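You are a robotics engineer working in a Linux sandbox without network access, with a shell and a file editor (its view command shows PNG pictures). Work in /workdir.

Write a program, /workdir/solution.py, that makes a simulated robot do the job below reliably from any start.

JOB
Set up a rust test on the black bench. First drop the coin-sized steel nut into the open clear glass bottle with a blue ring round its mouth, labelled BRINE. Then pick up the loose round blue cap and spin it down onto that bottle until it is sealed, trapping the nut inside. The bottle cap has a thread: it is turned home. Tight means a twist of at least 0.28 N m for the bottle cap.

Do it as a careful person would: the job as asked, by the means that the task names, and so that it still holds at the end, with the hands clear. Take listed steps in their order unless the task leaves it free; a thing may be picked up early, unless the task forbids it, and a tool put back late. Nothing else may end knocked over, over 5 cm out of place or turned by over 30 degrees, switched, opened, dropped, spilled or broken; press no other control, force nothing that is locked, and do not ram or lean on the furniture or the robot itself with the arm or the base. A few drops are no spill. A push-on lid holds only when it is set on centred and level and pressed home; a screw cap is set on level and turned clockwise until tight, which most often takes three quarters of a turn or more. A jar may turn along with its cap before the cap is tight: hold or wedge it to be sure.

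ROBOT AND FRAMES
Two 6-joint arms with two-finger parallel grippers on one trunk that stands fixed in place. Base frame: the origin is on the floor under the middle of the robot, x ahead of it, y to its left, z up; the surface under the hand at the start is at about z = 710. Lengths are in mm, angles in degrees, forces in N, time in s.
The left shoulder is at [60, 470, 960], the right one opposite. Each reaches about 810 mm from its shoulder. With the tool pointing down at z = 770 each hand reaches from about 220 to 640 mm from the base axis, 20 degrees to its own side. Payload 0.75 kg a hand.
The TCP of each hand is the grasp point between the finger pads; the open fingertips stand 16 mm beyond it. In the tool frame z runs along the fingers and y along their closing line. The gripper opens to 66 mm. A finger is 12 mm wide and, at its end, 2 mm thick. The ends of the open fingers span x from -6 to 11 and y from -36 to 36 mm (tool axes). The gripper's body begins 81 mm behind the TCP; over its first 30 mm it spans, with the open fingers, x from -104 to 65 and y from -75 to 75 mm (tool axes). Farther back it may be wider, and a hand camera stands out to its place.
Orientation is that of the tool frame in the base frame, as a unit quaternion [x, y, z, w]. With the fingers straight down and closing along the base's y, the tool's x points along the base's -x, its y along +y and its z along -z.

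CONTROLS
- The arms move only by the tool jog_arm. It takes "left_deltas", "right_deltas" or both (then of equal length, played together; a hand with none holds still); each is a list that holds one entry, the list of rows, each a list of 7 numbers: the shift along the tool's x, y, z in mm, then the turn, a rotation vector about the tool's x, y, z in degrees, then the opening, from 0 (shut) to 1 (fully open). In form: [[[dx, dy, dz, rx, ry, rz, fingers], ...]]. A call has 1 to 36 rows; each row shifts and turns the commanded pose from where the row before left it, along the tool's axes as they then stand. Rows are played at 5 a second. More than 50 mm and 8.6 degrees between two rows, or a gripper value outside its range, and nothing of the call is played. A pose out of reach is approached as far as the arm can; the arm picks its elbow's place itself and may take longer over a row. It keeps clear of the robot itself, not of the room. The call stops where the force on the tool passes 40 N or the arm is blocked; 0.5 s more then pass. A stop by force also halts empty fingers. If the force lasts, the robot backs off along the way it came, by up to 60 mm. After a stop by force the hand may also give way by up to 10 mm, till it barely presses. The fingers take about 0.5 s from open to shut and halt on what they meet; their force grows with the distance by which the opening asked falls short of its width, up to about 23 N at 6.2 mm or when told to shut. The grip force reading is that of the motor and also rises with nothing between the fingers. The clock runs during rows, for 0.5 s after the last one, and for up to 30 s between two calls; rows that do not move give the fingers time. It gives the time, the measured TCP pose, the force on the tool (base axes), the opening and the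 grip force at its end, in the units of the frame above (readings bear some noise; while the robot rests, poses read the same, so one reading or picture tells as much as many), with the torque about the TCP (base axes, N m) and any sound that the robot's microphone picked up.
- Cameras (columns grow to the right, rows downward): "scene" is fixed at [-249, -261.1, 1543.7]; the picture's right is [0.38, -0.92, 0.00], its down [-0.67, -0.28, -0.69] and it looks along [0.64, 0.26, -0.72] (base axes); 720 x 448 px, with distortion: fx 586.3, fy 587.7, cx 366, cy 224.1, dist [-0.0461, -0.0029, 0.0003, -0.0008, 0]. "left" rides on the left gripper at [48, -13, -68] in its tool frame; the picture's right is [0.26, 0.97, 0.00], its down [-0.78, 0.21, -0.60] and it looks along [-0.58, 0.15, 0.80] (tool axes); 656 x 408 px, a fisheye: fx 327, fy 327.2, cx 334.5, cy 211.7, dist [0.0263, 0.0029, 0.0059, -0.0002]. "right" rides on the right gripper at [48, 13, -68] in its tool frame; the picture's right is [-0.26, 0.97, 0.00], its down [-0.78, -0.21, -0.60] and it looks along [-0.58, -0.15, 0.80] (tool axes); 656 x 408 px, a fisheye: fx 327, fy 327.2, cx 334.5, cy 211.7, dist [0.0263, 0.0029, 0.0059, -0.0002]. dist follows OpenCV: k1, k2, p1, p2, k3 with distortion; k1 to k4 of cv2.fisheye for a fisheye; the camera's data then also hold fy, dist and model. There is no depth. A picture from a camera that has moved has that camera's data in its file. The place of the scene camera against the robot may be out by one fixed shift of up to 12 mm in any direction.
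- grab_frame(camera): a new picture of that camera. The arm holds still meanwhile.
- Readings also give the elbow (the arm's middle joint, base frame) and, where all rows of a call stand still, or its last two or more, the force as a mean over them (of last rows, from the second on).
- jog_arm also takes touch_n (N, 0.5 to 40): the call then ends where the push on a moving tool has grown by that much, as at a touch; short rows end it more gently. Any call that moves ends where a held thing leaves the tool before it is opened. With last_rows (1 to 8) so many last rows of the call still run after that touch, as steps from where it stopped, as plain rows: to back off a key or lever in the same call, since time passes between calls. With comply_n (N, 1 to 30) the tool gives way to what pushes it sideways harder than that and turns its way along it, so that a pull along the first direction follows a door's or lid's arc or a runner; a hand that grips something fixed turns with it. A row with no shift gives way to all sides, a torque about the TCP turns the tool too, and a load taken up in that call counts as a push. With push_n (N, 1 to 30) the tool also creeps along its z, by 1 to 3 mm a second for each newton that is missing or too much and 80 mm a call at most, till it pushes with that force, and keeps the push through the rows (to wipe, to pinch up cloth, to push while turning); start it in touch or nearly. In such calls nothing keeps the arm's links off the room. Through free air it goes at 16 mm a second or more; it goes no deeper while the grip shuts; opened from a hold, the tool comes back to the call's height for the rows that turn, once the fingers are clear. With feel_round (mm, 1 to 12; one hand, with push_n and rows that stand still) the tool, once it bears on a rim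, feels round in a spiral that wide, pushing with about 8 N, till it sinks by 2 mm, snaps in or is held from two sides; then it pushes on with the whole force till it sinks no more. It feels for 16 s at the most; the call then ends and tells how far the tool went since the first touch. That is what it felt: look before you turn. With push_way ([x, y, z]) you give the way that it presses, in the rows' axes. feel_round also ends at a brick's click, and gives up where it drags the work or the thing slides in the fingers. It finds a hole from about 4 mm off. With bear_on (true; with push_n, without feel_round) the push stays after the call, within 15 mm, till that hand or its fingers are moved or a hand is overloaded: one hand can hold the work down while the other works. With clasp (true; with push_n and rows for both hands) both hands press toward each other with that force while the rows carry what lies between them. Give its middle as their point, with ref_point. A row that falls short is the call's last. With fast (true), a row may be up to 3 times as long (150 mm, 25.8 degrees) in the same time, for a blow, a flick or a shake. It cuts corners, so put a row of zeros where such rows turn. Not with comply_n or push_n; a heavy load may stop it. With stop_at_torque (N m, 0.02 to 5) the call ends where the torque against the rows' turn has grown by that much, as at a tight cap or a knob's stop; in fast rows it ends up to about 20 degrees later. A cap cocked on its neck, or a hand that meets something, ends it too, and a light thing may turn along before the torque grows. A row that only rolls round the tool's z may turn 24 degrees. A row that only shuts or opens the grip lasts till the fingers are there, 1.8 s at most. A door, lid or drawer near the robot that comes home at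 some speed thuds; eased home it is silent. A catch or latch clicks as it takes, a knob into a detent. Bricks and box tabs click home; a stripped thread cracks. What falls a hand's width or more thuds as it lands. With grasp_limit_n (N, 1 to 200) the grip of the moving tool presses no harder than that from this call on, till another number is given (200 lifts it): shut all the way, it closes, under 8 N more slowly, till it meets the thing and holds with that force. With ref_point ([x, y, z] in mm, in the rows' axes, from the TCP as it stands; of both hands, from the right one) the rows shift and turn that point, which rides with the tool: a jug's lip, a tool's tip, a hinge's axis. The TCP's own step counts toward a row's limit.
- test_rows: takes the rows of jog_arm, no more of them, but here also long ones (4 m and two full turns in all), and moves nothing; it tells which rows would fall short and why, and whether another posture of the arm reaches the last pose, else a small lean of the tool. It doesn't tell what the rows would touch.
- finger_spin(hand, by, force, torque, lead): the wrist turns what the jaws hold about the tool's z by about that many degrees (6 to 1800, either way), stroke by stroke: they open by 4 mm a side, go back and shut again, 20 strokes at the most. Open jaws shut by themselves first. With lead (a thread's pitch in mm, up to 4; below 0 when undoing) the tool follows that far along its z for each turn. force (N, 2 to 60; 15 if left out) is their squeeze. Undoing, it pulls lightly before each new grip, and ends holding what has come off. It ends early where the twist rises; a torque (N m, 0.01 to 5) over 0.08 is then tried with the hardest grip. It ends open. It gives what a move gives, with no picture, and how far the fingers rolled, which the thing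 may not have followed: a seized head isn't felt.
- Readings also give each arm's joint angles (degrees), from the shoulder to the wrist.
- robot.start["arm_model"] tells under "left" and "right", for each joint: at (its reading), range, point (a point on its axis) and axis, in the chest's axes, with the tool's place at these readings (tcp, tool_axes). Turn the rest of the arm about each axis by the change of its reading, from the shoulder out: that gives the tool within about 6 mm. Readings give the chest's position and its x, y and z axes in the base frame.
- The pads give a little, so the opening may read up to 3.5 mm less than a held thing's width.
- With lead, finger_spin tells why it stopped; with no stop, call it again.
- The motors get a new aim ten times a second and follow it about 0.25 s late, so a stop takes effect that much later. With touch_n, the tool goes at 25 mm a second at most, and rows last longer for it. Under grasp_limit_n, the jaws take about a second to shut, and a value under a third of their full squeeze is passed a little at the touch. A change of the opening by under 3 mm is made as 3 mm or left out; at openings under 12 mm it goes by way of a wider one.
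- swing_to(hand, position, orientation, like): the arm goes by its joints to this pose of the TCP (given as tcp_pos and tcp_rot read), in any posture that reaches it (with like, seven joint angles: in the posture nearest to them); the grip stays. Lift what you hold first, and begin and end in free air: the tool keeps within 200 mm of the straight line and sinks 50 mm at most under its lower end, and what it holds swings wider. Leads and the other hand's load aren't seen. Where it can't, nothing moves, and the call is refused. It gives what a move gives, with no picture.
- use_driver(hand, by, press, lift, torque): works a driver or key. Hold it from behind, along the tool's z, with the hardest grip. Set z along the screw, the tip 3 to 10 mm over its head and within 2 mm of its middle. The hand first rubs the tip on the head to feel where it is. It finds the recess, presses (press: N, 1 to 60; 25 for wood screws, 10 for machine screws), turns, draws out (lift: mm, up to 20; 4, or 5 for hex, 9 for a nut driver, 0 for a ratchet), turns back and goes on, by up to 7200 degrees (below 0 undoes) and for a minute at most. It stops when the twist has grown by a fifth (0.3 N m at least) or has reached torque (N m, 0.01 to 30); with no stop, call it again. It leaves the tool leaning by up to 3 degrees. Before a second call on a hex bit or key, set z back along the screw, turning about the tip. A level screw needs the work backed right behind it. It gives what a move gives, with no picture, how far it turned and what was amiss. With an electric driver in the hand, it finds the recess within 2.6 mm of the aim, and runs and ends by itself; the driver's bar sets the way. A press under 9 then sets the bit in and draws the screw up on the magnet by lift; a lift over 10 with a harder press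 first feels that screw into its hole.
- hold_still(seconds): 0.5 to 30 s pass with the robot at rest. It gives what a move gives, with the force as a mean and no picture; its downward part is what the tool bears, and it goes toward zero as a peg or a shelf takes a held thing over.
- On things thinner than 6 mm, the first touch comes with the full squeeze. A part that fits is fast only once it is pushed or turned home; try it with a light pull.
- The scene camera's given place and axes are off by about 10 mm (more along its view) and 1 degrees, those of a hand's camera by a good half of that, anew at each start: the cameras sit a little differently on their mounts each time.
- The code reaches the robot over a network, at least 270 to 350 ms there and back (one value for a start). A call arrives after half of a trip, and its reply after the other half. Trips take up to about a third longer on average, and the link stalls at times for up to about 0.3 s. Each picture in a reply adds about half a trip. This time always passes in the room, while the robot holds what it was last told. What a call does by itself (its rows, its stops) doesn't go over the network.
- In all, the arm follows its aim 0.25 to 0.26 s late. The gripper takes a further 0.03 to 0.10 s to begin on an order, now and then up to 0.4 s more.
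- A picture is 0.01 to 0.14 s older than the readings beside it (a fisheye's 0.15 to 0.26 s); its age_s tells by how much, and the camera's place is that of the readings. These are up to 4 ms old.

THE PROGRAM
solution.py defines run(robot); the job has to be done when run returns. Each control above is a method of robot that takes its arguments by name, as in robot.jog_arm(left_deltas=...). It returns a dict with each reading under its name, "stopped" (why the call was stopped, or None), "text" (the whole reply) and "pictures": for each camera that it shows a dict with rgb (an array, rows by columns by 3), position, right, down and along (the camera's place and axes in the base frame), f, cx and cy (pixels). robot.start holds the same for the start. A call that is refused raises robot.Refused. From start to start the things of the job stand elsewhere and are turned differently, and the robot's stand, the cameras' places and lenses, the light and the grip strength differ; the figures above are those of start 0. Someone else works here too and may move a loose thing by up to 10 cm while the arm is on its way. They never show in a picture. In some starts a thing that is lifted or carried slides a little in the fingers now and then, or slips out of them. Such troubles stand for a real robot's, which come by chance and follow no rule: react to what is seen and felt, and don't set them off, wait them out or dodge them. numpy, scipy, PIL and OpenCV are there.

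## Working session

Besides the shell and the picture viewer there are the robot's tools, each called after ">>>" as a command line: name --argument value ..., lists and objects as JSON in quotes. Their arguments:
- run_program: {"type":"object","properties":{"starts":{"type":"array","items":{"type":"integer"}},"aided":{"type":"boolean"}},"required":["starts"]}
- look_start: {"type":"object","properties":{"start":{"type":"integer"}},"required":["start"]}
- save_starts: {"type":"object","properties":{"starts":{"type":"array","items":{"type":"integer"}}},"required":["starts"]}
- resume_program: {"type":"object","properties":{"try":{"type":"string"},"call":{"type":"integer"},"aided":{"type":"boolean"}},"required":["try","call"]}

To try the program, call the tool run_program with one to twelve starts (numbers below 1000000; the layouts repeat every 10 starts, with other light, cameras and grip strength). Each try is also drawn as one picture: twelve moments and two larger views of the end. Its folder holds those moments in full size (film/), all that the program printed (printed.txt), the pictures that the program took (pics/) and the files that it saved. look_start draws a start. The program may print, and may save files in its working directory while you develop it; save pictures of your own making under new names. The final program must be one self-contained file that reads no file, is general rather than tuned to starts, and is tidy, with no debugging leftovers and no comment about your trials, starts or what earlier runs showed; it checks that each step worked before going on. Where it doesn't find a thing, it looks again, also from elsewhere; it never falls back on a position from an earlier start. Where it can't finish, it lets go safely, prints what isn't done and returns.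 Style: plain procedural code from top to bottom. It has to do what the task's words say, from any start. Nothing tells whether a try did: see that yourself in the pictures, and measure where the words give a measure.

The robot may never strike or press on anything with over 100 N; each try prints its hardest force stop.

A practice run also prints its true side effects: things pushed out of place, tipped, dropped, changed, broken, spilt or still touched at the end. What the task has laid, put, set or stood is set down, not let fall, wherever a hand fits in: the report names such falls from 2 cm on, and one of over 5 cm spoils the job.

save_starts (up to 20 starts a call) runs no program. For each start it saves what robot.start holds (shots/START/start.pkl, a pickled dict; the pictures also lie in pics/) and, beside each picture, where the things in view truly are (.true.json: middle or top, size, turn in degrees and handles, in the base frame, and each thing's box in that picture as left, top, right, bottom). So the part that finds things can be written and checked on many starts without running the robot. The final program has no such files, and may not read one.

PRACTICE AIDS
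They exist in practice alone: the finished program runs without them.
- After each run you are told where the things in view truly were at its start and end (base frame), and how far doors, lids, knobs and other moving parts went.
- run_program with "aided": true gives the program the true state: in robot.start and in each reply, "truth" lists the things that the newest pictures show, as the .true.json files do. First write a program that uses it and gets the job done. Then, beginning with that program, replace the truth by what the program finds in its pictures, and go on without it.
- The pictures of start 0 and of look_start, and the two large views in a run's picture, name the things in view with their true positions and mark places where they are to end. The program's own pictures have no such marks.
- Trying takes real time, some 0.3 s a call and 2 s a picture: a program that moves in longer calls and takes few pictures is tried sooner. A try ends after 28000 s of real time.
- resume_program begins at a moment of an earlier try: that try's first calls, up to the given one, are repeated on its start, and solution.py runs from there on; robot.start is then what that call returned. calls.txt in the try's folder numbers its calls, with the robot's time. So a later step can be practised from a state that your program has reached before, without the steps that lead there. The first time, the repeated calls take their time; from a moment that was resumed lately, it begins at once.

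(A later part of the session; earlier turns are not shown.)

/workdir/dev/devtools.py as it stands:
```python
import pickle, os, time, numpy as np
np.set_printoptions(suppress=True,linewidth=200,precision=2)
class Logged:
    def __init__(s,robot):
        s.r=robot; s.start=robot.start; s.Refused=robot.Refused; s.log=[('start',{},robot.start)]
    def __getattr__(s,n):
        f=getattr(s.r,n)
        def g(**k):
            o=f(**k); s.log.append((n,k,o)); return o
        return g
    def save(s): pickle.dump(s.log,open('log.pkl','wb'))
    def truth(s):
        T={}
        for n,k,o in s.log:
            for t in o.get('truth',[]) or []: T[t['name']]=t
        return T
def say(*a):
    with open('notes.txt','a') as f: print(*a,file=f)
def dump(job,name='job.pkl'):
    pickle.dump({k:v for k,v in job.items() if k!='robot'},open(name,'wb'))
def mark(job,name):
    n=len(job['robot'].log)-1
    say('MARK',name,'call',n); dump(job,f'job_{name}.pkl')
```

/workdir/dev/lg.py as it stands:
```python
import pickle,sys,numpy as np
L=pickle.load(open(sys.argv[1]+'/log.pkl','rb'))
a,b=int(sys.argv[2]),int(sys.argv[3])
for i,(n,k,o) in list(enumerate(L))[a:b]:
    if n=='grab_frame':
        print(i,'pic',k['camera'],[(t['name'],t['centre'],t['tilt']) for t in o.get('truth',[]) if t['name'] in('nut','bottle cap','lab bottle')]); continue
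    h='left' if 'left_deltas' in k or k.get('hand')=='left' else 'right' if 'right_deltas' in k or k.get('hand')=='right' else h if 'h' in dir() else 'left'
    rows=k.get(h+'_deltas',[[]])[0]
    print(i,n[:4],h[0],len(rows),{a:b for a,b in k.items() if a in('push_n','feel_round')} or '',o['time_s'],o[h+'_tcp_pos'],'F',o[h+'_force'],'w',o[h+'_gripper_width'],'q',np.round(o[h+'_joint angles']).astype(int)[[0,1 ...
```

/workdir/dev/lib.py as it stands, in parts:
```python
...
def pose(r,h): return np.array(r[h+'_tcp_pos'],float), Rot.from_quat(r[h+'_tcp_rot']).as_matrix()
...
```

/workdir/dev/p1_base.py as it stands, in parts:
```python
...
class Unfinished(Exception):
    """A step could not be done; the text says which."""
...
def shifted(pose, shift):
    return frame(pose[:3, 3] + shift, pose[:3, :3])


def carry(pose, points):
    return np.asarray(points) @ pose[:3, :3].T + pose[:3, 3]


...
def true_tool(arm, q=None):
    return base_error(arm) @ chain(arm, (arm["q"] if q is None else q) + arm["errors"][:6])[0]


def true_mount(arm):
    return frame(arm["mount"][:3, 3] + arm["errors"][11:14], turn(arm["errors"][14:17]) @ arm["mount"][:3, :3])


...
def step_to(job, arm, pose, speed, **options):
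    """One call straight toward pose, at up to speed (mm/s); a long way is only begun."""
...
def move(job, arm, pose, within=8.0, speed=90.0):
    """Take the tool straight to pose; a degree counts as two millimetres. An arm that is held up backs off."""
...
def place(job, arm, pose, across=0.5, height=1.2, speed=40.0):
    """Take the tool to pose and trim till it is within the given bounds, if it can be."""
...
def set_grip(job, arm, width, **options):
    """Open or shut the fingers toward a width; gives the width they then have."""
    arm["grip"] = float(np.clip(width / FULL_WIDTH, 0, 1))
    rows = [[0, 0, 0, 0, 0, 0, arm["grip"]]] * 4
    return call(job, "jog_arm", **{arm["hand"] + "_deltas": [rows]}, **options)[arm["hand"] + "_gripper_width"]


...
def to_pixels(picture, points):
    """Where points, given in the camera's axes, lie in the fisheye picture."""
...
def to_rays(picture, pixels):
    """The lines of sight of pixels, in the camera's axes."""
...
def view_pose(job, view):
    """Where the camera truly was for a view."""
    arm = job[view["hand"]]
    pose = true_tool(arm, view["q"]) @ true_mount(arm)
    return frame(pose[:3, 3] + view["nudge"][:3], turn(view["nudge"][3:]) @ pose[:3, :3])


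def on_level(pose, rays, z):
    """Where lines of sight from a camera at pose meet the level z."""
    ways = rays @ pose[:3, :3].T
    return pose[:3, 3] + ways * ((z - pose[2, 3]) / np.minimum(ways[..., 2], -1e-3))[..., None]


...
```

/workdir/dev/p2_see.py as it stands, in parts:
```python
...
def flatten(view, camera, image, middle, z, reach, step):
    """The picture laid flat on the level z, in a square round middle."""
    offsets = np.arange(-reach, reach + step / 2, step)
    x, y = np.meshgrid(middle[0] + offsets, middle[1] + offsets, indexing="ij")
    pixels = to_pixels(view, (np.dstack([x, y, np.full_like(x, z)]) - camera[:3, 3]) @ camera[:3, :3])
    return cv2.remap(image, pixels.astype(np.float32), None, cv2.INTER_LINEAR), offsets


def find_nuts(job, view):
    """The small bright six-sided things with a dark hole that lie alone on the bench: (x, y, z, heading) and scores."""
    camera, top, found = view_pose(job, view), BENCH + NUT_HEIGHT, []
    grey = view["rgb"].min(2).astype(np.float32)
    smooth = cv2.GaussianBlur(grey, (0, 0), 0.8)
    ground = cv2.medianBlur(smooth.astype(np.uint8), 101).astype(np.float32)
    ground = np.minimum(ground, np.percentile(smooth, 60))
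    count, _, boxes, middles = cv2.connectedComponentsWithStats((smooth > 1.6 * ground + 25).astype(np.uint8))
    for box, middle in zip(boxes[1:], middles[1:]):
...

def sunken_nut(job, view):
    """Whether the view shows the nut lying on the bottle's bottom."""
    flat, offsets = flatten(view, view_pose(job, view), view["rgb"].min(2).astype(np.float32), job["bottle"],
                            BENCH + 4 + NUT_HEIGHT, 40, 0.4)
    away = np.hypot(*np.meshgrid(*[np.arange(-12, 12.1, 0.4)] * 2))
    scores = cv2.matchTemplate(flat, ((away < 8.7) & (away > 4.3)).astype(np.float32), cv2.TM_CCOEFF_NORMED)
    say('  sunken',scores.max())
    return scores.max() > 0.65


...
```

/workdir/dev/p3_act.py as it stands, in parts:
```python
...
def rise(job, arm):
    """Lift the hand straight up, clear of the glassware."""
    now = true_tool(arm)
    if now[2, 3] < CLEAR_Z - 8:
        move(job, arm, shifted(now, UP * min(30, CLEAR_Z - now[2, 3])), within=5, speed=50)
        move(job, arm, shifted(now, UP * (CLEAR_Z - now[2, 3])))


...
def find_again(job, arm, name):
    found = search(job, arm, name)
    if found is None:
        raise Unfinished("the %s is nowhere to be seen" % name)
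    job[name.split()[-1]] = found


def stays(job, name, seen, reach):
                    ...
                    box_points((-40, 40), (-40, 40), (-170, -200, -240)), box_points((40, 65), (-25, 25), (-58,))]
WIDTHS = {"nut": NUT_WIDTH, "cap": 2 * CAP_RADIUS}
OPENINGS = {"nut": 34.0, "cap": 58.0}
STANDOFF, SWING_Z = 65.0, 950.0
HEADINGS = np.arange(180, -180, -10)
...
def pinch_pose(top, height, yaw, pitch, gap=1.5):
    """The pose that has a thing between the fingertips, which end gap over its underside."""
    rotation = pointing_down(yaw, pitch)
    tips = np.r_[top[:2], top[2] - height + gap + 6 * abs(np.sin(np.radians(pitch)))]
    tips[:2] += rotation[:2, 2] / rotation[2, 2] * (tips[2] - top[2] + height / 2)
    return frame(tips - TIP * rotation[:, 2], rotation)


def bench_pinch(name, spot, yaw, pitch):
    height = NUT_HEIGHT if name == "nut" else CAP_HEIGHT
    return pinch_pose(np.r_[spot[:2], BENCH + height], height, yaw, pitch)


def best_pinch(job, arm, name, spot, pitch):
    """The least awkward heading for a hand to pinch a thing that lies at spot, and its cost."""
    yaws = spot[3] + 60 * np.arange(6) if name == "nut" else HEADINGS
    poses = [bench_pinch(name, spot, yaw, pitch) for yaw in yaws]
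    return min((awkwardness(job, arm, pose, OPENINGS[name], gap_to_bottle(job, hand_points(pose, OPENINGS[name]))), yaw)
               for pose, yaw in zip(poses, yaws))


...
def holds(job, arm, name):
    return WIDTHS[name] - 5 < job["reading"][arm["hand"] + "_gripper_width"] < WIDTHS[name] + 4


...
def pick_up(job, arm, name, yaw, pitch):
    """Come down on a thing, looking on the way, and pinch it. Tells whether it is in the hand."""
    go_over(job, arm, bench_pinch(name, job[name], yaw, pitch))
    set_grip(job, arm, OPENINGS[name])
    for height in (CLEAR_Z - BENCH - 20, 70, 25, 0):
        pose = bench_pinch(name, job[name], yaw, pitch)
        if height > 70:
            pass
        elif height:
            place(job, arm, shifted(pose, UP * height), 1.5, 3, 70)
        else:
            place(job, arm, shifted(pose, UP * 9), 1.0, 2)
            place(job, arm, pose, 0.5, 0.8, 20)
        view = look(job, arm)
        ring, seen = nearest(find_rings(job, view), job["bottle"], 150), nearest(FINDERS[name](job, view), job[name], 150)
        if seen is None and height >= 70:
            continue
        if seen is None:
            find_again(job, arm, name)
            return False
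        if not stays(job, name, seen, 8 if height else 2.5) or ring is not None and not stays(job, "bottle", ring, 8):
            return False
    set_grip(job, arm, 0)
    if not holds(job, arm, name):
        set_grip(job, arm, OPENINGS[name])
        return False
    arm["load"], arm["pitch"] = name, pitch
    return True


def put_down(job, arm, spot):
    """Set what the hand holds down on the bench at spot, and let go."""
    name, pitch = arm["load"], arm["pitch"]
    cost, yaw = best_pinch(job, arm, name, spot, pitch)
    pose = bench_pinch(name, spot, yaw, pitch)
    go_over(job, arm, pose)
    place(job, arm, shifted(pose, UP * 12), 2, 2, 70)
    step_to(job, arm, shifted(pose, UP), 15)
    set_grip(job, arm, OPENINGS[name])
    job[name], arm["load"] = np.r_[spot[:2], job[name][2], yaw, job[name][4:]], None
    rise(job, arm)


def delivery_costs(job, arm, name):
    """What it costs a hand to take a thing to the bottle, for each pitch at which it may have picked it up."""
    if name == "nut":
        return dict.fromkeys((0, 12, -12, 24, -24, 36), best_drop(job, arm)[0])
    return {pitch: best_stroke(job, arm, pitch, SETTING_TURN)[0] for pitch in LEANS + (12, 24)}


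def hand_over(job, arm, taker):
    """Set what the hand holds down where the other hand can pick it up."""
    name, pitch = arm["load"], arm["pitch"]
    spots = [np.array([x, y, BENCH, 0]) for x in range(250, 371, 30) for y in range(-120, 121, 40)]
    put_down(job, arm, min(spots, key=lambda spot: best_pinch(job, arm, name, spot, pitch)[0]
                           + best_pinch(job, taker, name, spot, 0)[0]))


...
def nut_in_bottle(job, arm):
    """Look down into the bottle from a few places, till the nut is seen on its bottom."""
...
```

View /workdir/pics/m0.png

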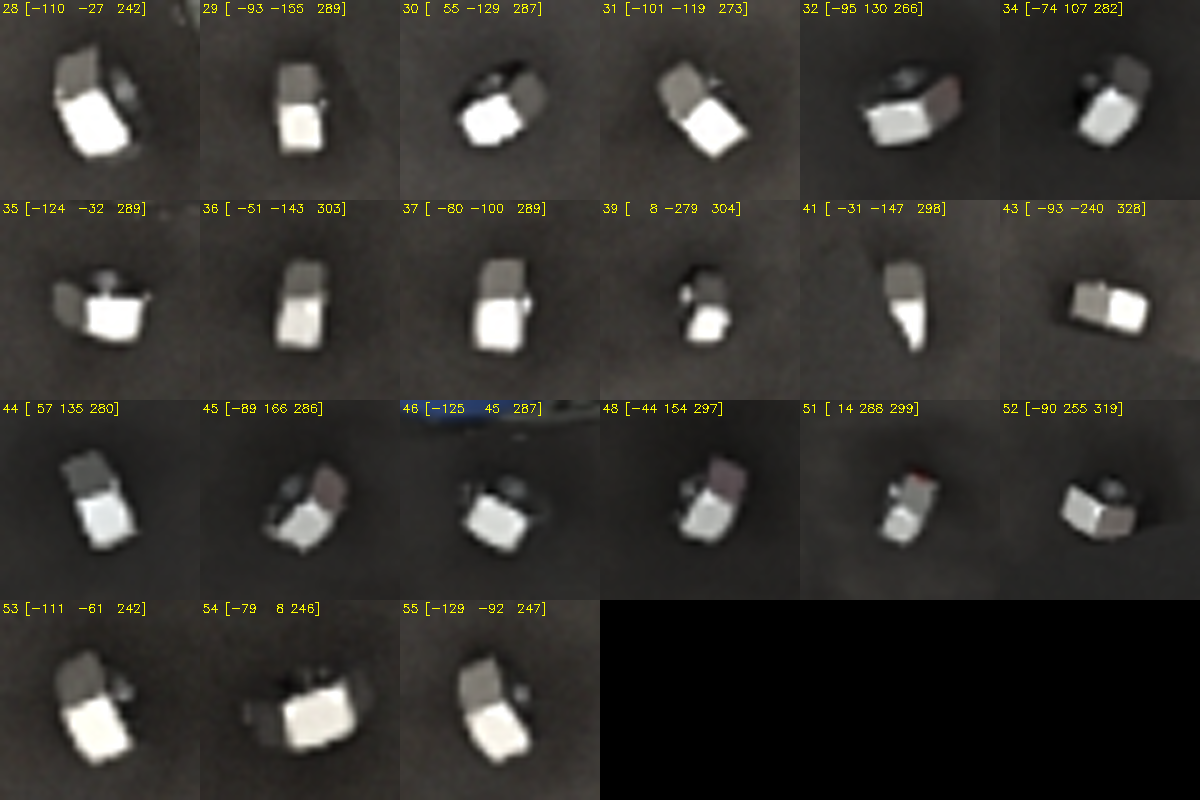

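```bash
cd /workdir; python3 - <<'E'
import re
s=open('dev/p2_see.py').read()
a=s.index('def find_nuts'); b=s.index('def sunken_nut')
new='''def bright_patches(job, view, top, radius):
    """The small bright patches that lie alone at the level top. Gives for each its middle, its brightness
    (0 for the bench, 1 for the patch) in a round of 18 mm, and those pixels' places as complex numbers."""
    camera, grey = view_pose(job, view), view["rgb"].min(2).astype(np.float32)
    smooth = cv2.GaussianBlur(grey, (0, 0), 0.8)
    ground = np.minimum(cv2.medianBlur(smooth.astype(np.uint8), 101), np.percentile(smooth, 60))
    _, _, boxes, middles = cv2.connectedComponentsWithStats((smooth > 1.6 * ground + 25).astype(np.uint8))
    for box, middle in zip(boxes[1:], middles[1:]):
        spot = on_level(camera, to_rays(view, middle), top)
        size = max(box[2:4]) * np.linalg.norm(spot - camera[:3, 3]) / view["f"]
        if box[4] < 25 or not radius < size < 34 or np.linalg.norm(spot[:2] - camera[:2, 3]) > 1.7 * (camera[2, 3] - top):
            continue
        flat, offsets = flatten(view, camera, grey, spot, top, 22, 0.4)
        places = offsets[:, None] + 1j * offsets
        away = np.abs(places)
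        dark, bright = np.median(flat[(away > 14) & (away < 20)]), np.percentile(flat[away < radius], 75)
        lit = ((flat > (dark + bright) / 2) & (away < 15)).astype(np.uint8)
        if bright > 1.6 * dark + 25 and lit.sum() > 100:
            body = cv2.fillConvexPoly(np.zeros_like(lit), cv2.convexHull(cv2.findNonZero(lit)), 1) > 0
            centre = places[body].mean()
            yield (spot + [centre.real, centre.imag, 0], (flat[away < 18] - dark) / (bright - dark),
                   places[away < 18] - centre, places[body] - centre)


def find_nuts(job, view):
    """The nuts on the bench: (x, y, top, heading) and scores.

    One that lies flat is a bright hexagon with a dark hole; of one on its side only the top flat is bright.
    """
    found = []
    for spot, light, places, body in bright_patches(job, view, BENCH + NUT_HEIGHT, 9):
        score = np.corrcoef(light, (np.abs(places) < 8.5) & (np.abs(places) > 4.3))[0, 1]
        if score > 0.68 and 150 < len(body) * 0.16 < 340 and light[np.abs(places) < 3].mean() < 0.6:
            found.append((np.r_[spot, np.degrees(np.angle(np.sum(body ** 6))) / 6], score))
    for spot, light, places, body in bright_patches(job, view, BENCH + NUT_WIDTH, 5):
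        yaw = np.angle(-np.sum(body ** 4)) / 4
        places = places * np.exp(-1j * yaw)
        score = np.corrcoef(light, np.maximum(np.abs(places.real), np.abs(places.imag)) < 4.4)[0, 1]
        if score > 0.7 and 50 < len(body) * 0.16 < 130:
            found.append((np.r_[spot, np.degrees(yaw), len(body)*0.16], score))
    return found


'''
open('dev/p2_see.py','w').write(s[:a]+new+s[b:])
E
cat > dev/t16.py <<'E'
exec(open('/workdir/dev/head.py').read())
import glob
for p in ['runs/021_start4/job_end.pkl','runs/021_start1/job_end.pkl','runs/021_start8/job_end.pkl']:
    job=pickle.load(open(p,'rb')); print(p); nflat=0
    for i,v in enumerate(job['views']):
        for s,sc in find_nuts(job,v):
            if s[2]>720: print('  ',i,v['hand'],s,'%.2f'%sc)
            else: nflat+=1
    print('flat',nflat)
E
python3 dev/t16.py; ls runs/*/job_*.pkl
```

```text
runs/021_start4/job_end.pkl
   1 left [468.24 212.73 726.    43.16 110.24] 0.70
   28 right [377.77  -4.23 726.   -28.9   85.92] 0.88
   29 right [377.57  -4.45 726.   -26.46  85.92] 0.87
   30 right [377.63  -4.39 726.   -26.28  87.36] 0.91
   31 right [377.72  -4.26 726.   -15.49  86.08] 0.87
   32 left [377.9   -4.34 726.   -21.07  86.4 ] 0.88
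   34 left [377.86  -4.18 726.   -14.61  79.2 ] 0.90
   35 right [377.74  -4.06 726.   -15.35  82.56] 0.90
   36 right [377.5   -4.44 726.    -9.61  90.88] 0.86
   37 right [376.99  -4.44 726.   -19.13  92.32] 0.87
   39 right [378.21  -6.23 726.   -28.81 121.12] 0.73
   41 right [375.56  -5.12 726.    41.34  51.2 ] 0.73
   43 right [377.66  -4.63 726.   -29.99  94.72] 0.82
   44 left [377.75  -4.13 726.   -22.37  86.72] 0.89
   45 left [377.81  -4.33 726.   -17.11  88.16] 0.87
   46 left [377.73  -4.26 726.   -19.76  83.04] 0.92
   48 left [377.76  -4.05 726.   -19.28  84.  ] 0.88
   52 left [378.18  -3.72 726.   -30.53  93.76] 0.81
   53 right [377.78  -4.35 726.   -17.5   86.24] 0.89
   54 right [377.89  -4.19 726.   -25.97  81.6 ] 0.92
   55 right [377.75  -4.5  726.   -20.34  89.76] 0.86
flat 21
runs/021_start1/job_end.pkl
   10 left [ 319.77 -171.19  726.     19.25   74.4 ] 0.73
   13 right [149.11  11.07 726.     0.1   65.6 ] 0.82
   21 right [464.93 202.73 726.     1.61  98.4 ] 0.75
flat 23
runs/021_start8/job_end.pkl
   14 right [526.33 173.82 726.    34.45  68.32] 0.72
flat 21
runs/005_start0/job_cal.pkl
runs/007_start1/job_cal.pkl
runs/008_start1/job_cal.pkl
runs/008_start1/job_hover.pkl
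runs/009_start1/job_seated.pkl
runs/011_start1/job_regrip.pkl
runs/013_start1/job_side.pkl
runs/014_start1/job_both.pkl
runs/015_start4/job_cal.pkl
runs/015_start4/job_end.pkl
runs/016_start4/job_cal.pkl
runs/016_start4/job_end.pkl
runs/017_start4/job_end.pkl
runs/017_start4/job_nut.pkl
runs/018_start4/job_end.pkl
runs/018_start4/job_over.pkl
runs/019_start4/job_end.pkl
runs/019_start4/job_held.pkl
runs/019_start4/job_on.pkl
runs/019_start4/job_over.pkl
runs/020_start4/job_end.pkl
runs/021_start1/job_cal.pkl
runs/021_start1/job_end.pkl
runs/021_start1/job_held.pkl
runs/021_start1/job_nut.pkl
runs/021_start1/job_on.pkl
runs/021_start1/job_over.pkl
runs/021_start4/job_cal.pkl
runs/021_start4/job_end.pkl
runs/021_start8/job_cal.pkl
runs/021_start8/job_end.pkl
runs/021_start8/job_held.pkl
runs/021_start8/job_nut.pkl
runs/021_start8/job_on.pkl
runs/021_start8/job_over.pkl
```

```bash
cd /workdir; sed -i 's/if score > 0.7 and 50 < len(body) \* 0.16 < 130:/if score > 0.84 and 60 < len(body) * 0.16 < 100:/; s/np.r_\[spot, np.degrees(yaw), len(body)\*0.16\]/np.r_[spot, np.degrees(yaw)]/' dev/p2_see.py
cat > dev/t17.py <<'E'
exec(open('/workdir/dev/head.py').read())
ims=[]
for p in ['runs/021_start4/job_end.pkl','runs/021_start1/job_end.pkl','runs/021_start8/job_end.pkl']:
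    job=pickle.load(open(p,'rb'))
    idx=[i for i,v in enumerate(job['views']) if abs(v['width']-34)<1 and true_tool(job[v['hand']],v['q'])[2,3]<735][-1]
    v=job['views'][idx]; arm=job[v['hand']]; print(p,idx,arm['errors'][11:], true_tool(arm,v['q'])[:3,3])
    tc=np.linalg.inv(true_mount(arm))
    K=4
    im=cv2.resize(v['rgb'],None,fx=K,fy=K,interpolation=cv2.INTER_CUBIC)
    im=(255*(im/255.)**0.6).astype(np.uint8)
    for s in (1,-1):
        pts=np.array([[x,s*(v['width']/2+y),TIP] for x,y in((-6,0),(6,0),(6,2),(-6,2))])
        px=(to_pixels(v,carry(tc,pts))+0.5)*K
        cv2.polylines(im,[px.round().astype(np.int32)],True,(255,0,0),1)
    c=((to_pixels(v,carry(tc,[0,0,TIP]))+0.5)*K).astype(int)
    ims.append(im[c[1]-170:c[1]+170,c[0]-450:c[0]+450])
cv2.imwrite('pics/m0.png',np.vstack(ims)[...,::-1])
E
python3 dev/t17.py; for s in 1 8; do python3 dev/lg.py runs/021_start$s 82 135 | grep -E "w 1[0-9]\." | head -3| cut -c1-150; done
```

```text
runs/021_start4/job_end.pkl 27 [-2.74  0.22  8.02  0.07 -0.8   0.05] [431.78 -67.82 728.25]
runs/021_start1/job_end.pkl 31 [-1.67  2.51 -2.48  0.3   0.45 -0.05] [ 272.74 -229.7   727.88]
runs/021_start8/job_end.pkl 27 [-5.11  0.61  3.06  0.38 -0.26 -0.  ] [ 383.   -185.67  727.4 ]
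122 jog_ r 4  258.7 [267.6, -233.9, 729.8] F [-3.4, -1.2, 2.3] w 15.4 q [42, 31, 121, 17, 40, 40] 
123 jog_ r 8  261.1 [267.4, -235.1, 755.3] F [4.4, 3.4, -10.2] w 15.4 q [42, 26, 121, 16, 44, 42] 
124 jog_ r 15  264.9 [268.0, -235.2, 899.8] F [-1.0, 0.2, -8.0] w 15.4 q [42, 6, 116, 11, 69, 49] 
122 jog_ r 4  249.6 [384.9, -185.5, 729.4] F [6.9, 6.9, 0.3] w 15.2 q [40, 39, 100, 4, 42, -11] 
123 jog_ r 8  252.1 [381.6, -187.3, 753.9] F [7.9, 5.8, -9.7] w 15.2 q [40, 36, 100, 4, 46, -11] 
124 jog_ r 6  254.2 [382.8, -186.2, 759.6] F [3.2, 2.5, -8.8] w 15.2 q [40, 35, 100, 4, 46, -10] 
```

View /workdir/pics/m0.png

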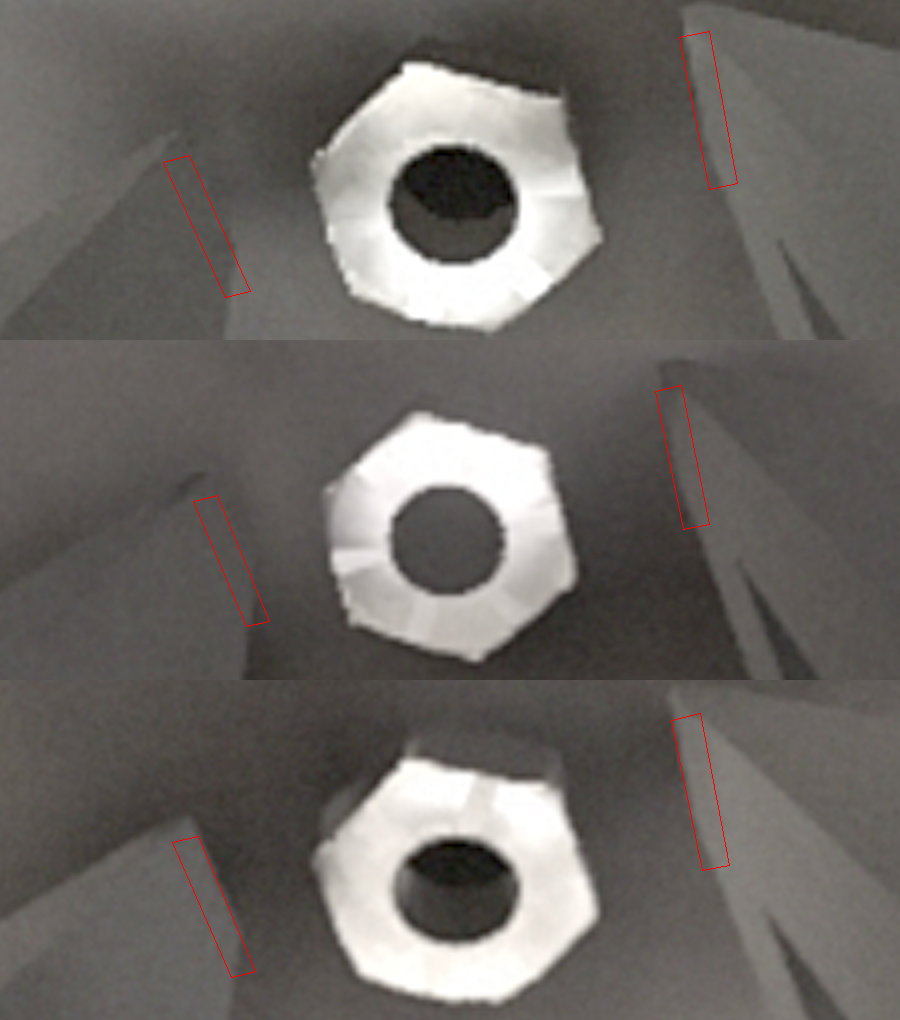

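```bash
cd /workdir; python3 - <<'E'
s=open('dev/p3_act.py').read()
def rep(a,b):
    global s
    assert s.count(a)==1,(a,s.count(a))
    s=s.replace(a,b)
rep('''        now = true_tool(arm)
        away = np.linalg.norm(now[:2, 3] - job["bottle"][:2])
        back = shifted(now, -now[:3, 2] * max(0.0, STANDOFF - away))
''','''        now = true_tool(arm)
        now[2, 3] = max(now[2, 3], HOLD_Z + 8)
        move(job, arm, now, within=4, speed=30)
        back = shifted(now, -now[:3, 2] * max(0.0, STANDOFF - np.linalg.norm(now[:2, 3] - job["bottle"][:2])))
''')
rep('''def bench_pinch(name, spot, yaw, pitch):
    height = NUT_HEIGHT if name == "nut" else CAP_HEIGHT
    return pinch_pose(np.r_[spot[:2], BENCH + height], height, yaw, pitch)
''','''def bench_pinch(spot, yaw, pitch):
    return pinch_pose(spot, spot[2] - BENCH, yaw, pitch)
''')
s=s.replace('bench_pinch(name, ','bench_pinch(')
rep('''    yaws = spot[3] + 60 * np.arange(6) if name == "nut" else HEADINGS
''','''    yaws = HEADINGS if name == "cap" else spot[3] + np.arange(0, 360, 90 if spot[2] > BENCH + NUT_HEIGHT + 4 else 60)
''')
rep('''WIDTHS = {"nut": NUT_WIDTH, "cap": 2 * CAP_RADIUS}
''','''WIDTHS = {"nut": (3.0, 21.0), "cap": (37.0, 46.0)}
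''')
rep('''    return WIDTHS[name] - 5 < job["reading"][arm["hand"] + "_gripper_width"] < WIDTHS[name] + 4
''','''    return WIDTHS[name][0] < job["reading"][arm["hand"] + "_gripper_width"] < WIDTHS[name][1]
''')
rep('''    set_grip(job, arm, 0)
    if not holds(job, arm, name):
        set_grip(job, arm, OPENINGS[name])
''','''    if name == "nut":
        step_to(job, arm, shifted(pose, -UP * 3), 10)
    set_grip(job, arm, 0)
    say('  gripped',name,true_tool(arm)[:3,3],pose[:3,3],job['reading'][arm['hand']+'_gripper_width'])
    if not holds(job, arm, name):
        set_grip(job, arm, OPENINGS[name])
''')
rep('''        if height > 70:
            pass
        elif height:
            place(job, arm, shifted(pose, UP * height), 1.5, 3, 70)
        else:
            place(job, arm, shifted(pose, UP * 9), 1.0, 2)
            place(job, arm, pose, 0.5, 0.8, 20)
''','''        if height == 0:
            place(job, arm, shifted(pose, UP * 9), 1.0, 2)
            place(job, arm, pose, 0.5, 0.8, 20)
        elif height <= 70:
            place(job, arm, shifted(pose, UP * height), 1.5, 3, 70)
''')
rep('''    job[name], arm["load"] = np.r_[spot[:2], job[name][2], yaw, job[name][4:]], None
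''','''    job[name], arm["load"] = np.r_[spot[:3], yaw, job[name][4:]], None
''')
rep('''np.array([x, y, BENCH, 0]) for x''','''np.array([x, y, job[name][2], 0]) for x''')
rep('''        if found is None:
            if released or nut_in_bottle(job, arm):
                return
            raise Unfinished("the nut slipped from the fingers and is nowhere to be seen")
''','''        if found is None or np.linalg.norm(found[:2] - job["bottle"][:2]) < BOTTLE_RADIUS:
            if released or nut_in_bottle(job, arm):
                return
            raise Unfinished("the nut slipped from the fingers and is nowhere to be seen")
''')
open('dev/p3_act.py','w').write(s)
E
grep -n "bench_pinch" dev/p3_act.py; python3 -c "exec(open('dev/head.py').read())"
```

```text
149:def bench_pinch(spot, yaw, pitch):
156:    poses = [bench_pinch(spot, yaw, pitch) for yaw in yaws]
234:    go_over(job, arm, bench_pinch(job[name], yaw, pitch))
237:        pose = bench_pinch(job[name], yaw, pitch)
267:    pose = bench_pinch(spot, yaw, pitch)
```

>>> run_program --starts '[0,2,3,5,6,7,9]' --aided true

```text
start 0: the program ran to its end; ended at 530 s after 244 calls; force stops 0; side effects: none; picture: runs/022_start0/film.png
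truly, at the start (base frame, mm): nut middle [319.0, -261.0, 714.0], turned -38.0 degrees; lab bottle middle [279.0, -83.0, 780.0], turned 129.0 degrees; bottle cap middle [300.0, 70.0, 718.0], turned -90.0 degrees; marker cap middle [476.0, 46.0, 718.0], turned -176.0 degrees; marker pen middle [471.0, 97.0, 719.0], turned -176.0 degrees; conical flask middle [530.0, -120.0, 782.0], turned -90.0 degrees; stirrer plate stir dial middle [573.0, 5.0, 760.0], turned to 0.0 degrees (shut 0.0, open 180.0); stirrer plate heat dial middle [573.0, 95.0, 760.0], turned to 270.0 degrees (shut 270.0, open 0.0); small lab beaker middle [561.0, 221.0, 748.0], turned -120.0 degrees
truly, at the end (base frame, mm): nut middle [277.0, -86.0, 718.0], turned 0.0 degrees; lab bottle middle [279.0, -85.0, 780.0], turned 129.0 degrees; bottle cap middle [279.0, -85.0, 846.0], turned 18.0 degrees; medium lab beaker middle [510.0, 310.0, 757.0], turned -80.0 degrees; first strip end middle [470.0, 404.0, 711.0], turned to 0.0 degrees (shut 0.0, open 90.0); pad of report forms middle [490.0, -390.0, 714.0], turned -85.0 degrees; aluminium strip middle [470.0, 454.0, 711.0], turned -90.0 degrees; small lab beaker middle [561.0, 221.0, 748.0], turned -120.0 degrees; petri dish middle [500.0, -240.0, 717.0], turned -90.0 degrees; second strip end middle [501.0, 419.0, 711.0], turned to 0.0 degrees (shut 0.0, open 90.0); marker pen middle [471.0, 97.0, 719.0], turned -176.0 degrees; blue bottle cap middle [660.0, 350.0, 878.0], turned -90.0 degrees; third strip end middle [538.0, 407.0, 711.0], turned to 0.0 degrees (shut 0.0, open 90.0); aluminium strip middle [501.0, 469.0, 711.0], turned -90.0 degrees; conical flask middle [530.0, -120.0, 782.0], turned -90.0 degrees; aluminium strip middle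 [538.0, 457.0, 711.0], turned -90.0 degrees
truly, parts that move: stirrer plate stir dial turns from 0 (shut) to 180 (open) degrees: 0 at the start, 0 to 0 on the way, 0 at the end; stirrer plate heat dial turns from 270 (shut) to 0 (open) degrees: 270 at the start, 270 to 270 on the way, 270 at the end; first strip end turns from 0 (shut) to 90 (open) degrees: 0 at the start, 0 to 0 on the way, 0 at the end; second strip end turns from 0 (shut) to 90 (open) degrees: 0 at the start, 0 to 0 on the way, 0 at the end; third strip end turns from 0 (shut) to 90 (open) degrees: 0 at the start, 0 to 0 on the way, 0 at the end; green buffer plunger slides from 0 (shut) to 19 (open) mm: -0 at the start, -0 to -0 on the way, -0 at the end; fourth strip end turns from 0 (shut) to 90 (open) degrees: 0 at the start, 0 to 0 on the way, 0 at the end; lab balance tare button slides from 0 (shut) to 2 (open) mm: -0 at the start, -0 to -0 on the way, -0 at the end

start 2: the program ran to its end; ended at 549 s after 252 calls; force stops 0; side effects: none; picture: runs/022_start2/film.png
truly, at the start (base frame, mm): nut middle [476.0, -195.0, 714.0], turned -100.0 degrees; lab bottle middle [323.0, -117.0, 780.0], turned 156.0 degrees; bottle cap middle [350.0, 70.0, 718.0], turned -90.0 degrees; marker cap middle [526.0, 46.0, 718.0], turned -176.0 degrees; marker pen middle [521.0, 97.0, 719.0], turned -176.0 degrees; stirrer plate heat dial middle [623.0, 95.0, 760.0], turned to 270.0 degrees (shut 270.0, open 0.0); stirrer plate stir dial middle [623.0, 5.0, 760.0], turned to 0.0 degrees (shut 0.0, open 180.0); conical flask middle [580.0, -120.0, 782.0], turned -90.0 degrees; small lab beaker middle [611.0, 221.0, 748.0], turned -120.0 degrees; medium lab beaker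 middle [560.0, 310.0, 757.0], turned -80.0 degrees
truly, at the end (base frame, mm): nut middle [318.0, -112.0, 718.0], turned 4.0 degrees; lab bottle middle [315.0, -109.0, 780.0], turned 146.0 degrees; bottle cap middle [315.0, -109.0, 846.0], turned 3.0 degrees; medium lab beaker middle [560.0, 310.0, 757.0], turned -80.0 degrees; first strip end middle [520.0, 404.0, 711.0], turned to 0.0 degrees (shut 0.0, open 90.0); pad of report forms middle [540.0, -390.0, 714.0], turned -85.0 degrees; petri dish middle [550.0, -240.0, 717.0], turned -90.0 degrees; second strip end middle [551.0, 419.0, 711.0], turned to 0.0 degrees (shut 0.0, open 90.0); marker pen middle [521.0, 97.0, 719.0], turned -176.0 degrees; small lab beaker middle [611.0, 221.0, 748.0], turned -120.0 degrees; aluminium strip middle [551.0, 469.0, 711.0], turned -90.0 degrees; conical flask middle [580.0, -120.0, 782.0], turned -90.0 degrees; aluminium strip middle [588.0, 457.0, 711.0], turned -90.0 degrees; marker cap middle [526.0, 46.0, 718.0], turned -176.0 degrees
truly, parts that move: stirrer plate heat dial turns from 270 (shut) to 0 (open) degrees: 270 at the start, 270 to 270 on the way, 270 at the end; stirrer plate stir dial turns from 0 (shut) to 180 (open) degrees: 0 at the start, 0 to 0 on the way, 0 at the end; first strip end turns from 0 (shut) to 90 (open) degrees: 0 at the start, 0 to 0 on the way, 0 at the end; green buffer plunger slides from 0 (shut) to 19 (open) mm: -0 at the start, -0 to -0 on the way, -0 at the end; second strip end turns from 0 (shut) to 90 (open) degrees: 0 at the start, 0 to 0 on the way, 0 at the end; third strip end turns from 0 (shut) to 90 (open) degrees: 0 at the start, 0 to 0 on the way, 0 at the end; fourth strip end turns from 0 (shut) to 90 (open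) degrees: 0 at the start, 0 to 0 on the way, 0 at the end; lab balance tare button slides from 0 (shut) to 2 (open) mm: -0 at the start, -0 to -0 on the way, -0 at the end

start 3: the program ran to its end; ended at 1114 s after 491 calls; force stops 0; side effects: none; picture: runs/022_start3/film.png
truly, at the start (base frame, mm): nut middle [264.0, -193.0, 714.0], turned -150.0 degrees; lab bottle middle [414.0, 62.0, 780.0], turned -101.0 degrees; bottle cap middle [300.0, 170.0, 718.0], turned -90.0 degrees; marker pen middle [471.0, 197.0, 719.0], turned -176.0 degrees; conical flask middle [530.0, -20.0, 782.0], turned -90.0 degrees; marker cap middle [476.0, 146.0, 718.0], turned -176.0 degrees; stirrer plate heat dial middle [573.0, 195.0, 760.0], turned to 270.0 degrees (shut 270.0, open 0.0); petri dish middle [500.0, -140.0, 717.0], turned -90.0 degrees; stirrer plate stir dial middle [573.0, 105.0, 760.0], turned to 0.0 degrees (shut 0.0, open 180.0); small lab beaker middle [561.0, 321.0, 748.0], turned -120.0 degrees; medium lab beaker middle [510.0, 410.0, 757.0], turned -80.0 degrees; pad of report forms middle [490.0, -290.0, 714.0], turned -85.0 degrees; blue bottle cap middle [660.0, 450.0, 878.0], turned -90.0 degrees; measuring cylinder middle [700.0, -40.0, 835.0], turned -90.0 degrees; lab balance tare button middle [641.0, -300.0, 771.0], slid to -0.0 (shut 0.0, open 2.0)
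truly, at the end (base frame, mm): lab bottle middle [415.0, 61.0, 780.0], turned -108.0 degrees; bottle cap middle [415.0, 61.0, 846.0], turned -173.0 degrees; pad of report forms middle [490.0, -290.0, 714.0], turned -85.0 degrees; medium lab beaker middle [510.0, 410.0, 757.0], turned -80.0 degrees; marker pen middle [471.0, 197.0, 719.0], turned -176.0 degrees; small lab beaker middle [561.0, 321.0, 748.0], turned -120.0 degrees; marker cap middle [476.0, 146.0, 718.0], turned -176.0 degrees; petri dish middle [500.0, -140.0, 717.0], turned -90.0 degrees; stirrer plate heat dial middle [573.0, 195.0, 760.0], turned to 270.0 degrees (shut 270.0, open 0.0); first strip end middle [470.0, 504.0, 711.0], turned to 0.0 degrees (shut 0.0, open 90.0); lab balance tare button middle [641.0, -300.0, 771.0], slid to -0.0 (shut 0.0, open 2.0); blue bottle cap middle [660.0, 450.0, 878.0], turned -90.0 degrees; second strip end middle [501.0, 519.0, 711.0], turned to 0.0 degrees (shut 0.0, open 90.0); stirrer plate stir dial middle [573.0, 105.0, 760.0], turned to 0.0 degrees (shut 0.0, open 180.0); aluminium strip middle [470.0, 554.0, 711.0], turned -90.0 degrees; conical flask middle [530.0, -20.0, 782.0], turned -90.0 degrees
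truly, parts that move: stirrer plate heat dial turns from 270 (shut) to 0 (open) degrees: 270 at the start, 270 to 270 on the way, 270 at the end; stirrer plate stir dial turns from 0 (shut) to 180 (open) degrees: 0 at the start, 0 to 0 on the way, 0 at the end; lab balance tare button slides from 0 (shut) to 2 (open) mm: -0 at the start, -0 to -0 on the way, -0 at the end; first strip end turns from 0 (shut) to 90 (open) degrees: 0 at the start, 0 to 0 on the way, 0 at the end; second strip end turns from 0 (shut) to 90 (open) degrees: 0 at the start, 0 to 0 on the way, 0 at the end; third strip end turns from 0 (shut) to 90 (open) degrees: 0 at the start, 0 to 0 on the way, 0 at the end; lab balance side door slides from 0 (shut) to 108 (open) mm: 0 at the start, 0 to 0 on the way, 0 at the end

start 5: the program ran to its end; ended at 816 s after 373 calls; force stops 0; side effects: none; picture: runs/022_start5/film.png
truly, at the start (base frame, mm): nut middle [412.0, -125.0, 714.0], turned -175.0 degrees; lab bottle middle [430.0, -10.0, 780.0], turned 106.0 degrees; bottle cap middle [300.0, 170.0, 718.0], turned -90.0 degrees; conical flask middle [530.0, -20.0, 782.0], turned -90.0 degrees; marker cap middle [476.0, 146.0, 718.0], turned -176.0 degrees; marker pen middle [471.0, 197.0, 719.0], turned -176.0 degrees; petri dish middle [500.0, -140.0, 717.0], turned -90.0 degrees; stirrer plate stir dial middle [573.0, 105.0, 760.0], turned to 0.0 degrees (shut 0.0, open 180.0); stirrer plate heat dial middle [573.0, 195.0, 760.0], turned to 270.0 degrees (shut 270.0, open 0.0); pad of report forms middle [490.0, -290.0, 714.0], turned -85.0 degrees; small lab beaker middle [561.0, 321.0, 748.0], turned -120.0 degrees; medium lab beaker middle [510.0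, 410.0, 757.0], turned -80.0 degrees; measuring cylinder middle [700.0, -40.0, 835.0], turned -90.0 degrees; lab balance tare button middle [641.0, -300.0, 771.0], slid to -0.0 (shut 0.0, open 2.0)
truly, at the end (base frame, mm): lab bottle middle [428.0, -38.0, 780.0], turned 63.0 degrees; bottle cap middle [428.0, -38.0, 845.0], turned 27.0 degrees; marker pen middle [471.0, 197.0, 719.0], turned -176.0 degrees; medium lab beaker middle [510.0, 410.0, 757.0], turned -80.0 degrees; pad of report forms middle [490.0, -290.0, 714.0], turned -85.0 degrees; small lab beaker middle [561.0, 321.0, 748.0], turned -120.0 degrees; marker cap middle [476.0, 146.0, 718.0], turned -176.0 degrees; stirrer plate heat dial middle [573.0, 195.0, 760.0], turned to 270.0 degrees (shut 270.0, open 0.0); petri dish middle [500.0, -140.0, 717.0], turned -90.0 degrees; stirrer plate stir dial middle [573.0, 105.0, 760.0], turned to 0.0 degrees (shut 0.0, open 180.0); lab balance tare button middle [641.0, -300.0, 771.0], slid to -0.0 (shut 0.0, open 2.0); conical flask middle [530.0, -20.0, 782.0], turned -90.0 degrees; water bottle middle [660.0, 450.0, 796.0], turned -90.0 degrees
truly, parts that move: stirrer plate stir dial turns from 0 (shut) to 180 (open) degrees: 0 at the start, 0 to 0 on the way, 0 at the end; stirrer plate heat dial turns from 270 (shut) to 0 (open) degrees: 270 at the start, 270 to 270 on the way, 270 at the end; lab balance tare button slides from 0 (shut) to 2 (open) mm: -0 at the start, -0 to -0 on the way, -0 at the end; first strip end turns from 0 (shut) to 90 (open) degrees: 0 at the start, 0 to 0 on the way, 0 at the end; second strip end turns from 0 (shut) to 90 (open) degrees: 0 at the start, 0 to 0 on the way, 0 at the end; third strip end turns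 from 0 (shut) to 90 (open) degrees: 0 at the start, 0 to 0 on the way, 0 at the end; lab balance side door slides from 0 (shut) to 108 (open) mm: 0 at the start, 0 to 0 on the way, 0 at the end
FAIL Unfinished('the cap is no longer on the bottle')

start 6: the program ran to its end; ended at 596 s after 269 calls; force stops 0; side effects: none; picture: runs/022_start6/film.png
truly, at the start (base frame, mm): nut middle [450.0, -185.0, 714.0], turned 142.0 degrees; lab bottle middle [432.0, 16.0, 780.0], turned 75.0 degrees; bottle cap middle [350.0, 120.0, 718.0], turned -90.0 degrees; marker pen middle [521.0, 147.0, 719.0], turned -176.0 degrees; conical flask middle [580.0, -70.0, 782.0], turned -90.0 degrees; marker cap middle [526.0, 96.0, 718.0], turned -176.0 degrees; petri dish middle [550.0, -190.0, 717.0], turned -90.0 degrees; stirrer plate heat dial middle [623.0, 145.0, 760.0], turned to 270.0 degrees (shut 270.0, open 0.0); stirrer plate stir dial middle [623.0, 55.0, 760.0], turned to 0.0 degrees (shut 0.0, open 180.0); medium lab beaker middle [560.0, 360.0, 757.0], turned -80.0 degrees; small lab beaker middle [611.0, 271.0, 748.0], turned -120.0 degrees; pad of report forms middle [540.0, -340.0, 714.0], turned -85.0 degrees
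truly, at the end (base frame, mm): lab bottle middle [429.0, 16.0, 780.0], turned 76.0 degrees; bottle cap middle [429.0, 16.0, 845.0], turned 45.0 degrees; pad of report forms middle [540.0, -340.0, 714.0], turned -85.0 degrees; medium lab beaker middle [560.0, 360.0, 757.0], turned -80.0 degrees; marker pen middle [521.0, 147.0, 719.0], turned -176.0 degrees; petri dish middle [550.0, -190.0, 717.0], turned -90.0 degrees; first strip end middle [520.0, 454.0, 711.0], turned to 0.0 degrees (shut 0.0, open 90.0); small lab beaker middle [611.0, 271.0, 748.0], turned -120.0 degrees; marker cap middle [526.0, 96.0, 718.0], turned -176.0 degrees; aluminium strip middle [520.0, 504.0, 711.0], turned -90.0 degrees; second strip end middle [551.0, 469.0, 711.0], turned to 0.0 degrees (shut 0.0, open 90.0); conical flask middle [580.0, -70.0, 782.0], turned -90.0 degrees; stirrer plate heat dial middle [623.0, 145.0, 760.0], turned to 270.0 degrees (shut 270.0, open 0.0); third strip end middle [588.0, 457.0, 711.0], turned to 0.0 degrees (shut 0.0, open 90.0)
truly, parts that move: stirrer plate heat dial turns from 270 (shut) to 0 (open) degrees: 270 at the start, 270 to 270 on the way, 270 at the end; stirrer plate stir dial turns from 0 (shut) to 180 (open) degrees: 0 at the start, 0 to 0 on the way, 0 at the end; first strip end turns from 0 (shut) to 90 (open) degrees: 0 at the start, 0 to 0 on the way, 0 at the end; second strip end turns from 0 (shut) to 90 (open) degrees: 0 at the start, 0 to 0 on the way, 0 at the end; third strip end turns from 0 (shut) to 90 (open) degrees: 0 at the start, 0 to 0 on the way, 0 at the end; fourth strip end turns from 0 (shut) to 90 (open) degrees: 0 at the start, 0 to 0 on the way, 0 at the end; lab balance tare button slides from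 0 (shut) to 2 (open) mm: -0 at the start, -0 to -0 on the way, -0 at the end; lab balance side door slides from 0 (shut) to 108 (open) mm: 0 at the start, 0 to 0 on the way, 0 at the end

start 7: the program ran to its end; ended at 625 s after 302 calls; force stops 0; side effects: none; picture: runs/022_start7/film.png
truly, at the start (base frame, mm): nut middle [339.0, -185.0, 714.0], turned 46.0 degrees; lab bottle middle [352.0, -87.0, 780.0], turned 145.0 degrees; bottle cap middle [300.0, 120.0, 718.0], turned -90.0 degrees; marker cap middle [476.0, 96.0, 718.0], turned -176.0 degrees; marker pen middle [471.0, 147.0, 719.0], turned -176.0 degrees; stirrer plate heat dial middle [573.0, 145.0, 760.0], turned to 270.0 degrees (shut 270.0, open 0.0); stirrer plate stir dial middle [573.0, 55.0, 760.0], turned to 0.0 degrees (shut 0.0, open 180.0); conical flask middle [530.0, -70.0, 782.0], turned -90.0 degrees; pad of report forms middle [490.0, -340.0, 714.0], turned -85.0 degrees; petri dish middle [500.0, -190.0, 717.0], turned -90.0 degrees; small lab beaker middle [561.0, 271.0, 748.0], turned -120.0 degrees; medium lab beaker middle [510.0, 360.0, 757.0], turned -80.0 degrees; lab balance tare button middle [641.0, -350.0, 771.0], slid to -0.0 (shut 0.0, open 2.0)
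truly, at the end (base frame, mm): nut middle [349.0, -87.0, 718.0], turned 49.0 degrees; lab bottle middle [351.0, -91.0, 780.0], turned 146.0 degrees; bottle cap middle [351.0, -91.0, 846.0], turned 9.0 degrees; medium lab beaker middle [510.0, 360.0, 757.0], turned -80.0 degrees; pad of report forms middle [490.0, -340.0, 714.0], turned -85.0 degrees; marker pen middle [471.0, 147.0, 719.0], turned -176.0 degrees; first strip end middle [470.0, 454.0, 711.0], turned to 0.0 degrees (shut 0.0, open 90.0); small lab beaker middle [561.0, 271.0, 748.0], turned -120.0 degrees; petri dish middle [500.0, -190.0, 717.0], turned -90.0 degrees; second strip end middle [501.0, 469.0, 711.0], turned to 0.0 degrees (shut 0.0, open 90.0); aluminium strip middle [470.0, 504.0, 711.0], turned -90.0 degrees; marker cap middle [476.0, 96.0, 718.0], turned -176.0 degrees; blue bottle cap middle [660.0, 400.0, 878.0], turned -90.0 degrees; stirrer plate heat dial middle [573.0, 145.0, 760.0], turned to 270.0 degrees (shut 270.0, open 0.0); third strip end middle [538.0, 457.0, 711.0], turned to 0.0 degrees (shut 0.0, open 90.0); aluminium strip middle [501.0, 519.0, 711.0], turned -90.0 degrees
truly, parts that move: stirrer plate heat dial turns from 270 (shut) to 0 (open) degrees: 270 at the start, 270 to 270 on the way, 270 at the end; stirrer plate stir dial turns from 0 (shut) to 180 (open) degrees: 0 at the start, 0 to 0 on the way, 0 at the end; lab balance tare button slides from 0 (shut) to 2 (open) mm: -0 at the start, -0 to -0 on the way, -0 at the end; first strip end turns from 0 (shut) to 90 (open) degrees: 0 at the start, 0 to 0 on the way, 0 at the end; second strip end turns from 0 (shut) to 90 (open) degrees: 0 at the start, 0 to 0 on the way, 0 at the end; third strip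 end turns from 0 (shut) to 90 (open) degrees: 0 at the start, 0 to 0 on the way, 0 at the end; lab balance side door slides from 0 (shut) to 108 (open) mm: 0 at the start, 0 to 0 on the way, 0 at the end

start 9: the program ran to its end; ended at 648 s after 296 calls; force stops 0; side effects: none; picture: runs/022_start9/film.png
truly, at the start (base frame, mm): nut middle [265.0, -170.0, 714.0], turned 62.0 degrees; lab bottle middle [398.0, -75.0, 780.0], turned 15.0 degrees; bottle cap middle [300.0, 170.0, 718.0], turned -90.0 degrees; marker cap middle [476.0, 146.0, 718.0], turned -176.0 degrees; conical flask middle [530.0, -20.0, 782.0], turned -90.0 degrees; stirrer plate stir dial middle [573.0, 105.0, 760.0], turned to 0.0 degrees (shut 0.0, open 180.0); marker pen middle [471.0, 197.0, 719.0], turned -176.0 degrees; stirrer plate heat dial middle [573.0, 195.0, 760.0], turned to 270.0 degrees (shut 270.0, open 0.0); petri dish middle [500.0, -140.0, 717.0], turned -90.0 degrees; pad of report forms middle [490.0, -290.0, 714.0], turned -85.0 degrees; small lab beaker middle [561.0, 321.0, 748.0], turned -120.0 degrees; measuring cylinder middle [700.0, -40.0, 835.0], turned -90.0 degrees
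truly, at the end (base frame, mm): lab bottle middle [398.0, -75.0, 780.0], turned 7.0 degrees; bottle cap middle [398.0, -75.0, 846.0], turned 46.0 degrees; marker pen middle [471.0, 197.0, 719.0], turned -176.0 degrees; medium lab beaker middle [510.0, 410.0, 757.0], turned -80.0 degrees; pad of report forms middle [490.0, -290.0, 714.0], turned -85.0 degrees; marker cap middle [476.0, 146.0, 718.0], turned -176.0 degrees; small lab beaker middle [561.0, 321.0, 748.0], turned -120.0 degrees; stirrer plate heat dial middle [573.0, 195.0, 760.0], turned to 270.0 degrees (shut 270.0, open 0.0); petri dish middle [500.0, -140.0, 717.0], turned -90.0 degrees; blue bottle cap middle [660.0, 450.0, 878.0], turned -90.0 degrees; stirrer plate stir dial middle [573.0, 105.0, 760.0], turned to 0.0 degrees (shut 0.0, open 180.0); second strip end middle [501.0, 519.0, 711.0], turned to 0.0 degrees (shut 0.0, open 90.0); aluminium strip middle [470.0, 554.0, 711.0], turned -90.0 degrees; lab balance tare button middle [641.0, -300.0, 771.0], slid to -0.0 (shut 0.0, open 2.0); third strip end middle [538.0, 507.0, 711.0], turned to 0.0 degrees (shut 0.0, open 90.0); aluminium strip middle [501.0, 569.0, 711.0], turned -90.0 degrees
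truly, parts that move: stirrer plate stir dial turns from 0 (shut) to 180 (open) degrees: 0 at the start, 0 to 0 on the way, 0 at the end; stirrer plate heat dial turns from 270 (shut) to 0 (open) degrees: 270 at the start, 270 to 270 on the way, 270 at the end; first strip end turns from 0 (shut) to 90 (open) degrees: 0 at the start, 0 to 0 on the way, 0 at the end; second strip end turns from 0 (shut) to 90 (open) degrees: 0 at the start, 0 to 0 on the way, 0 at the end; lab balance tare button slides from 0 (shut) to 2 (open) mm: -0 at the start, -0 to -0 on the way, -0 at the end; third strip end turns from 0 (shut) to 90 (open) degrees: 0 at the start, 0 to 0 on the way, 0 at the end; lab balance side door slides from 0 (shut) to 108 (open) mm: 0 at the start, 0 to 0 on the way, 0 at the end
```

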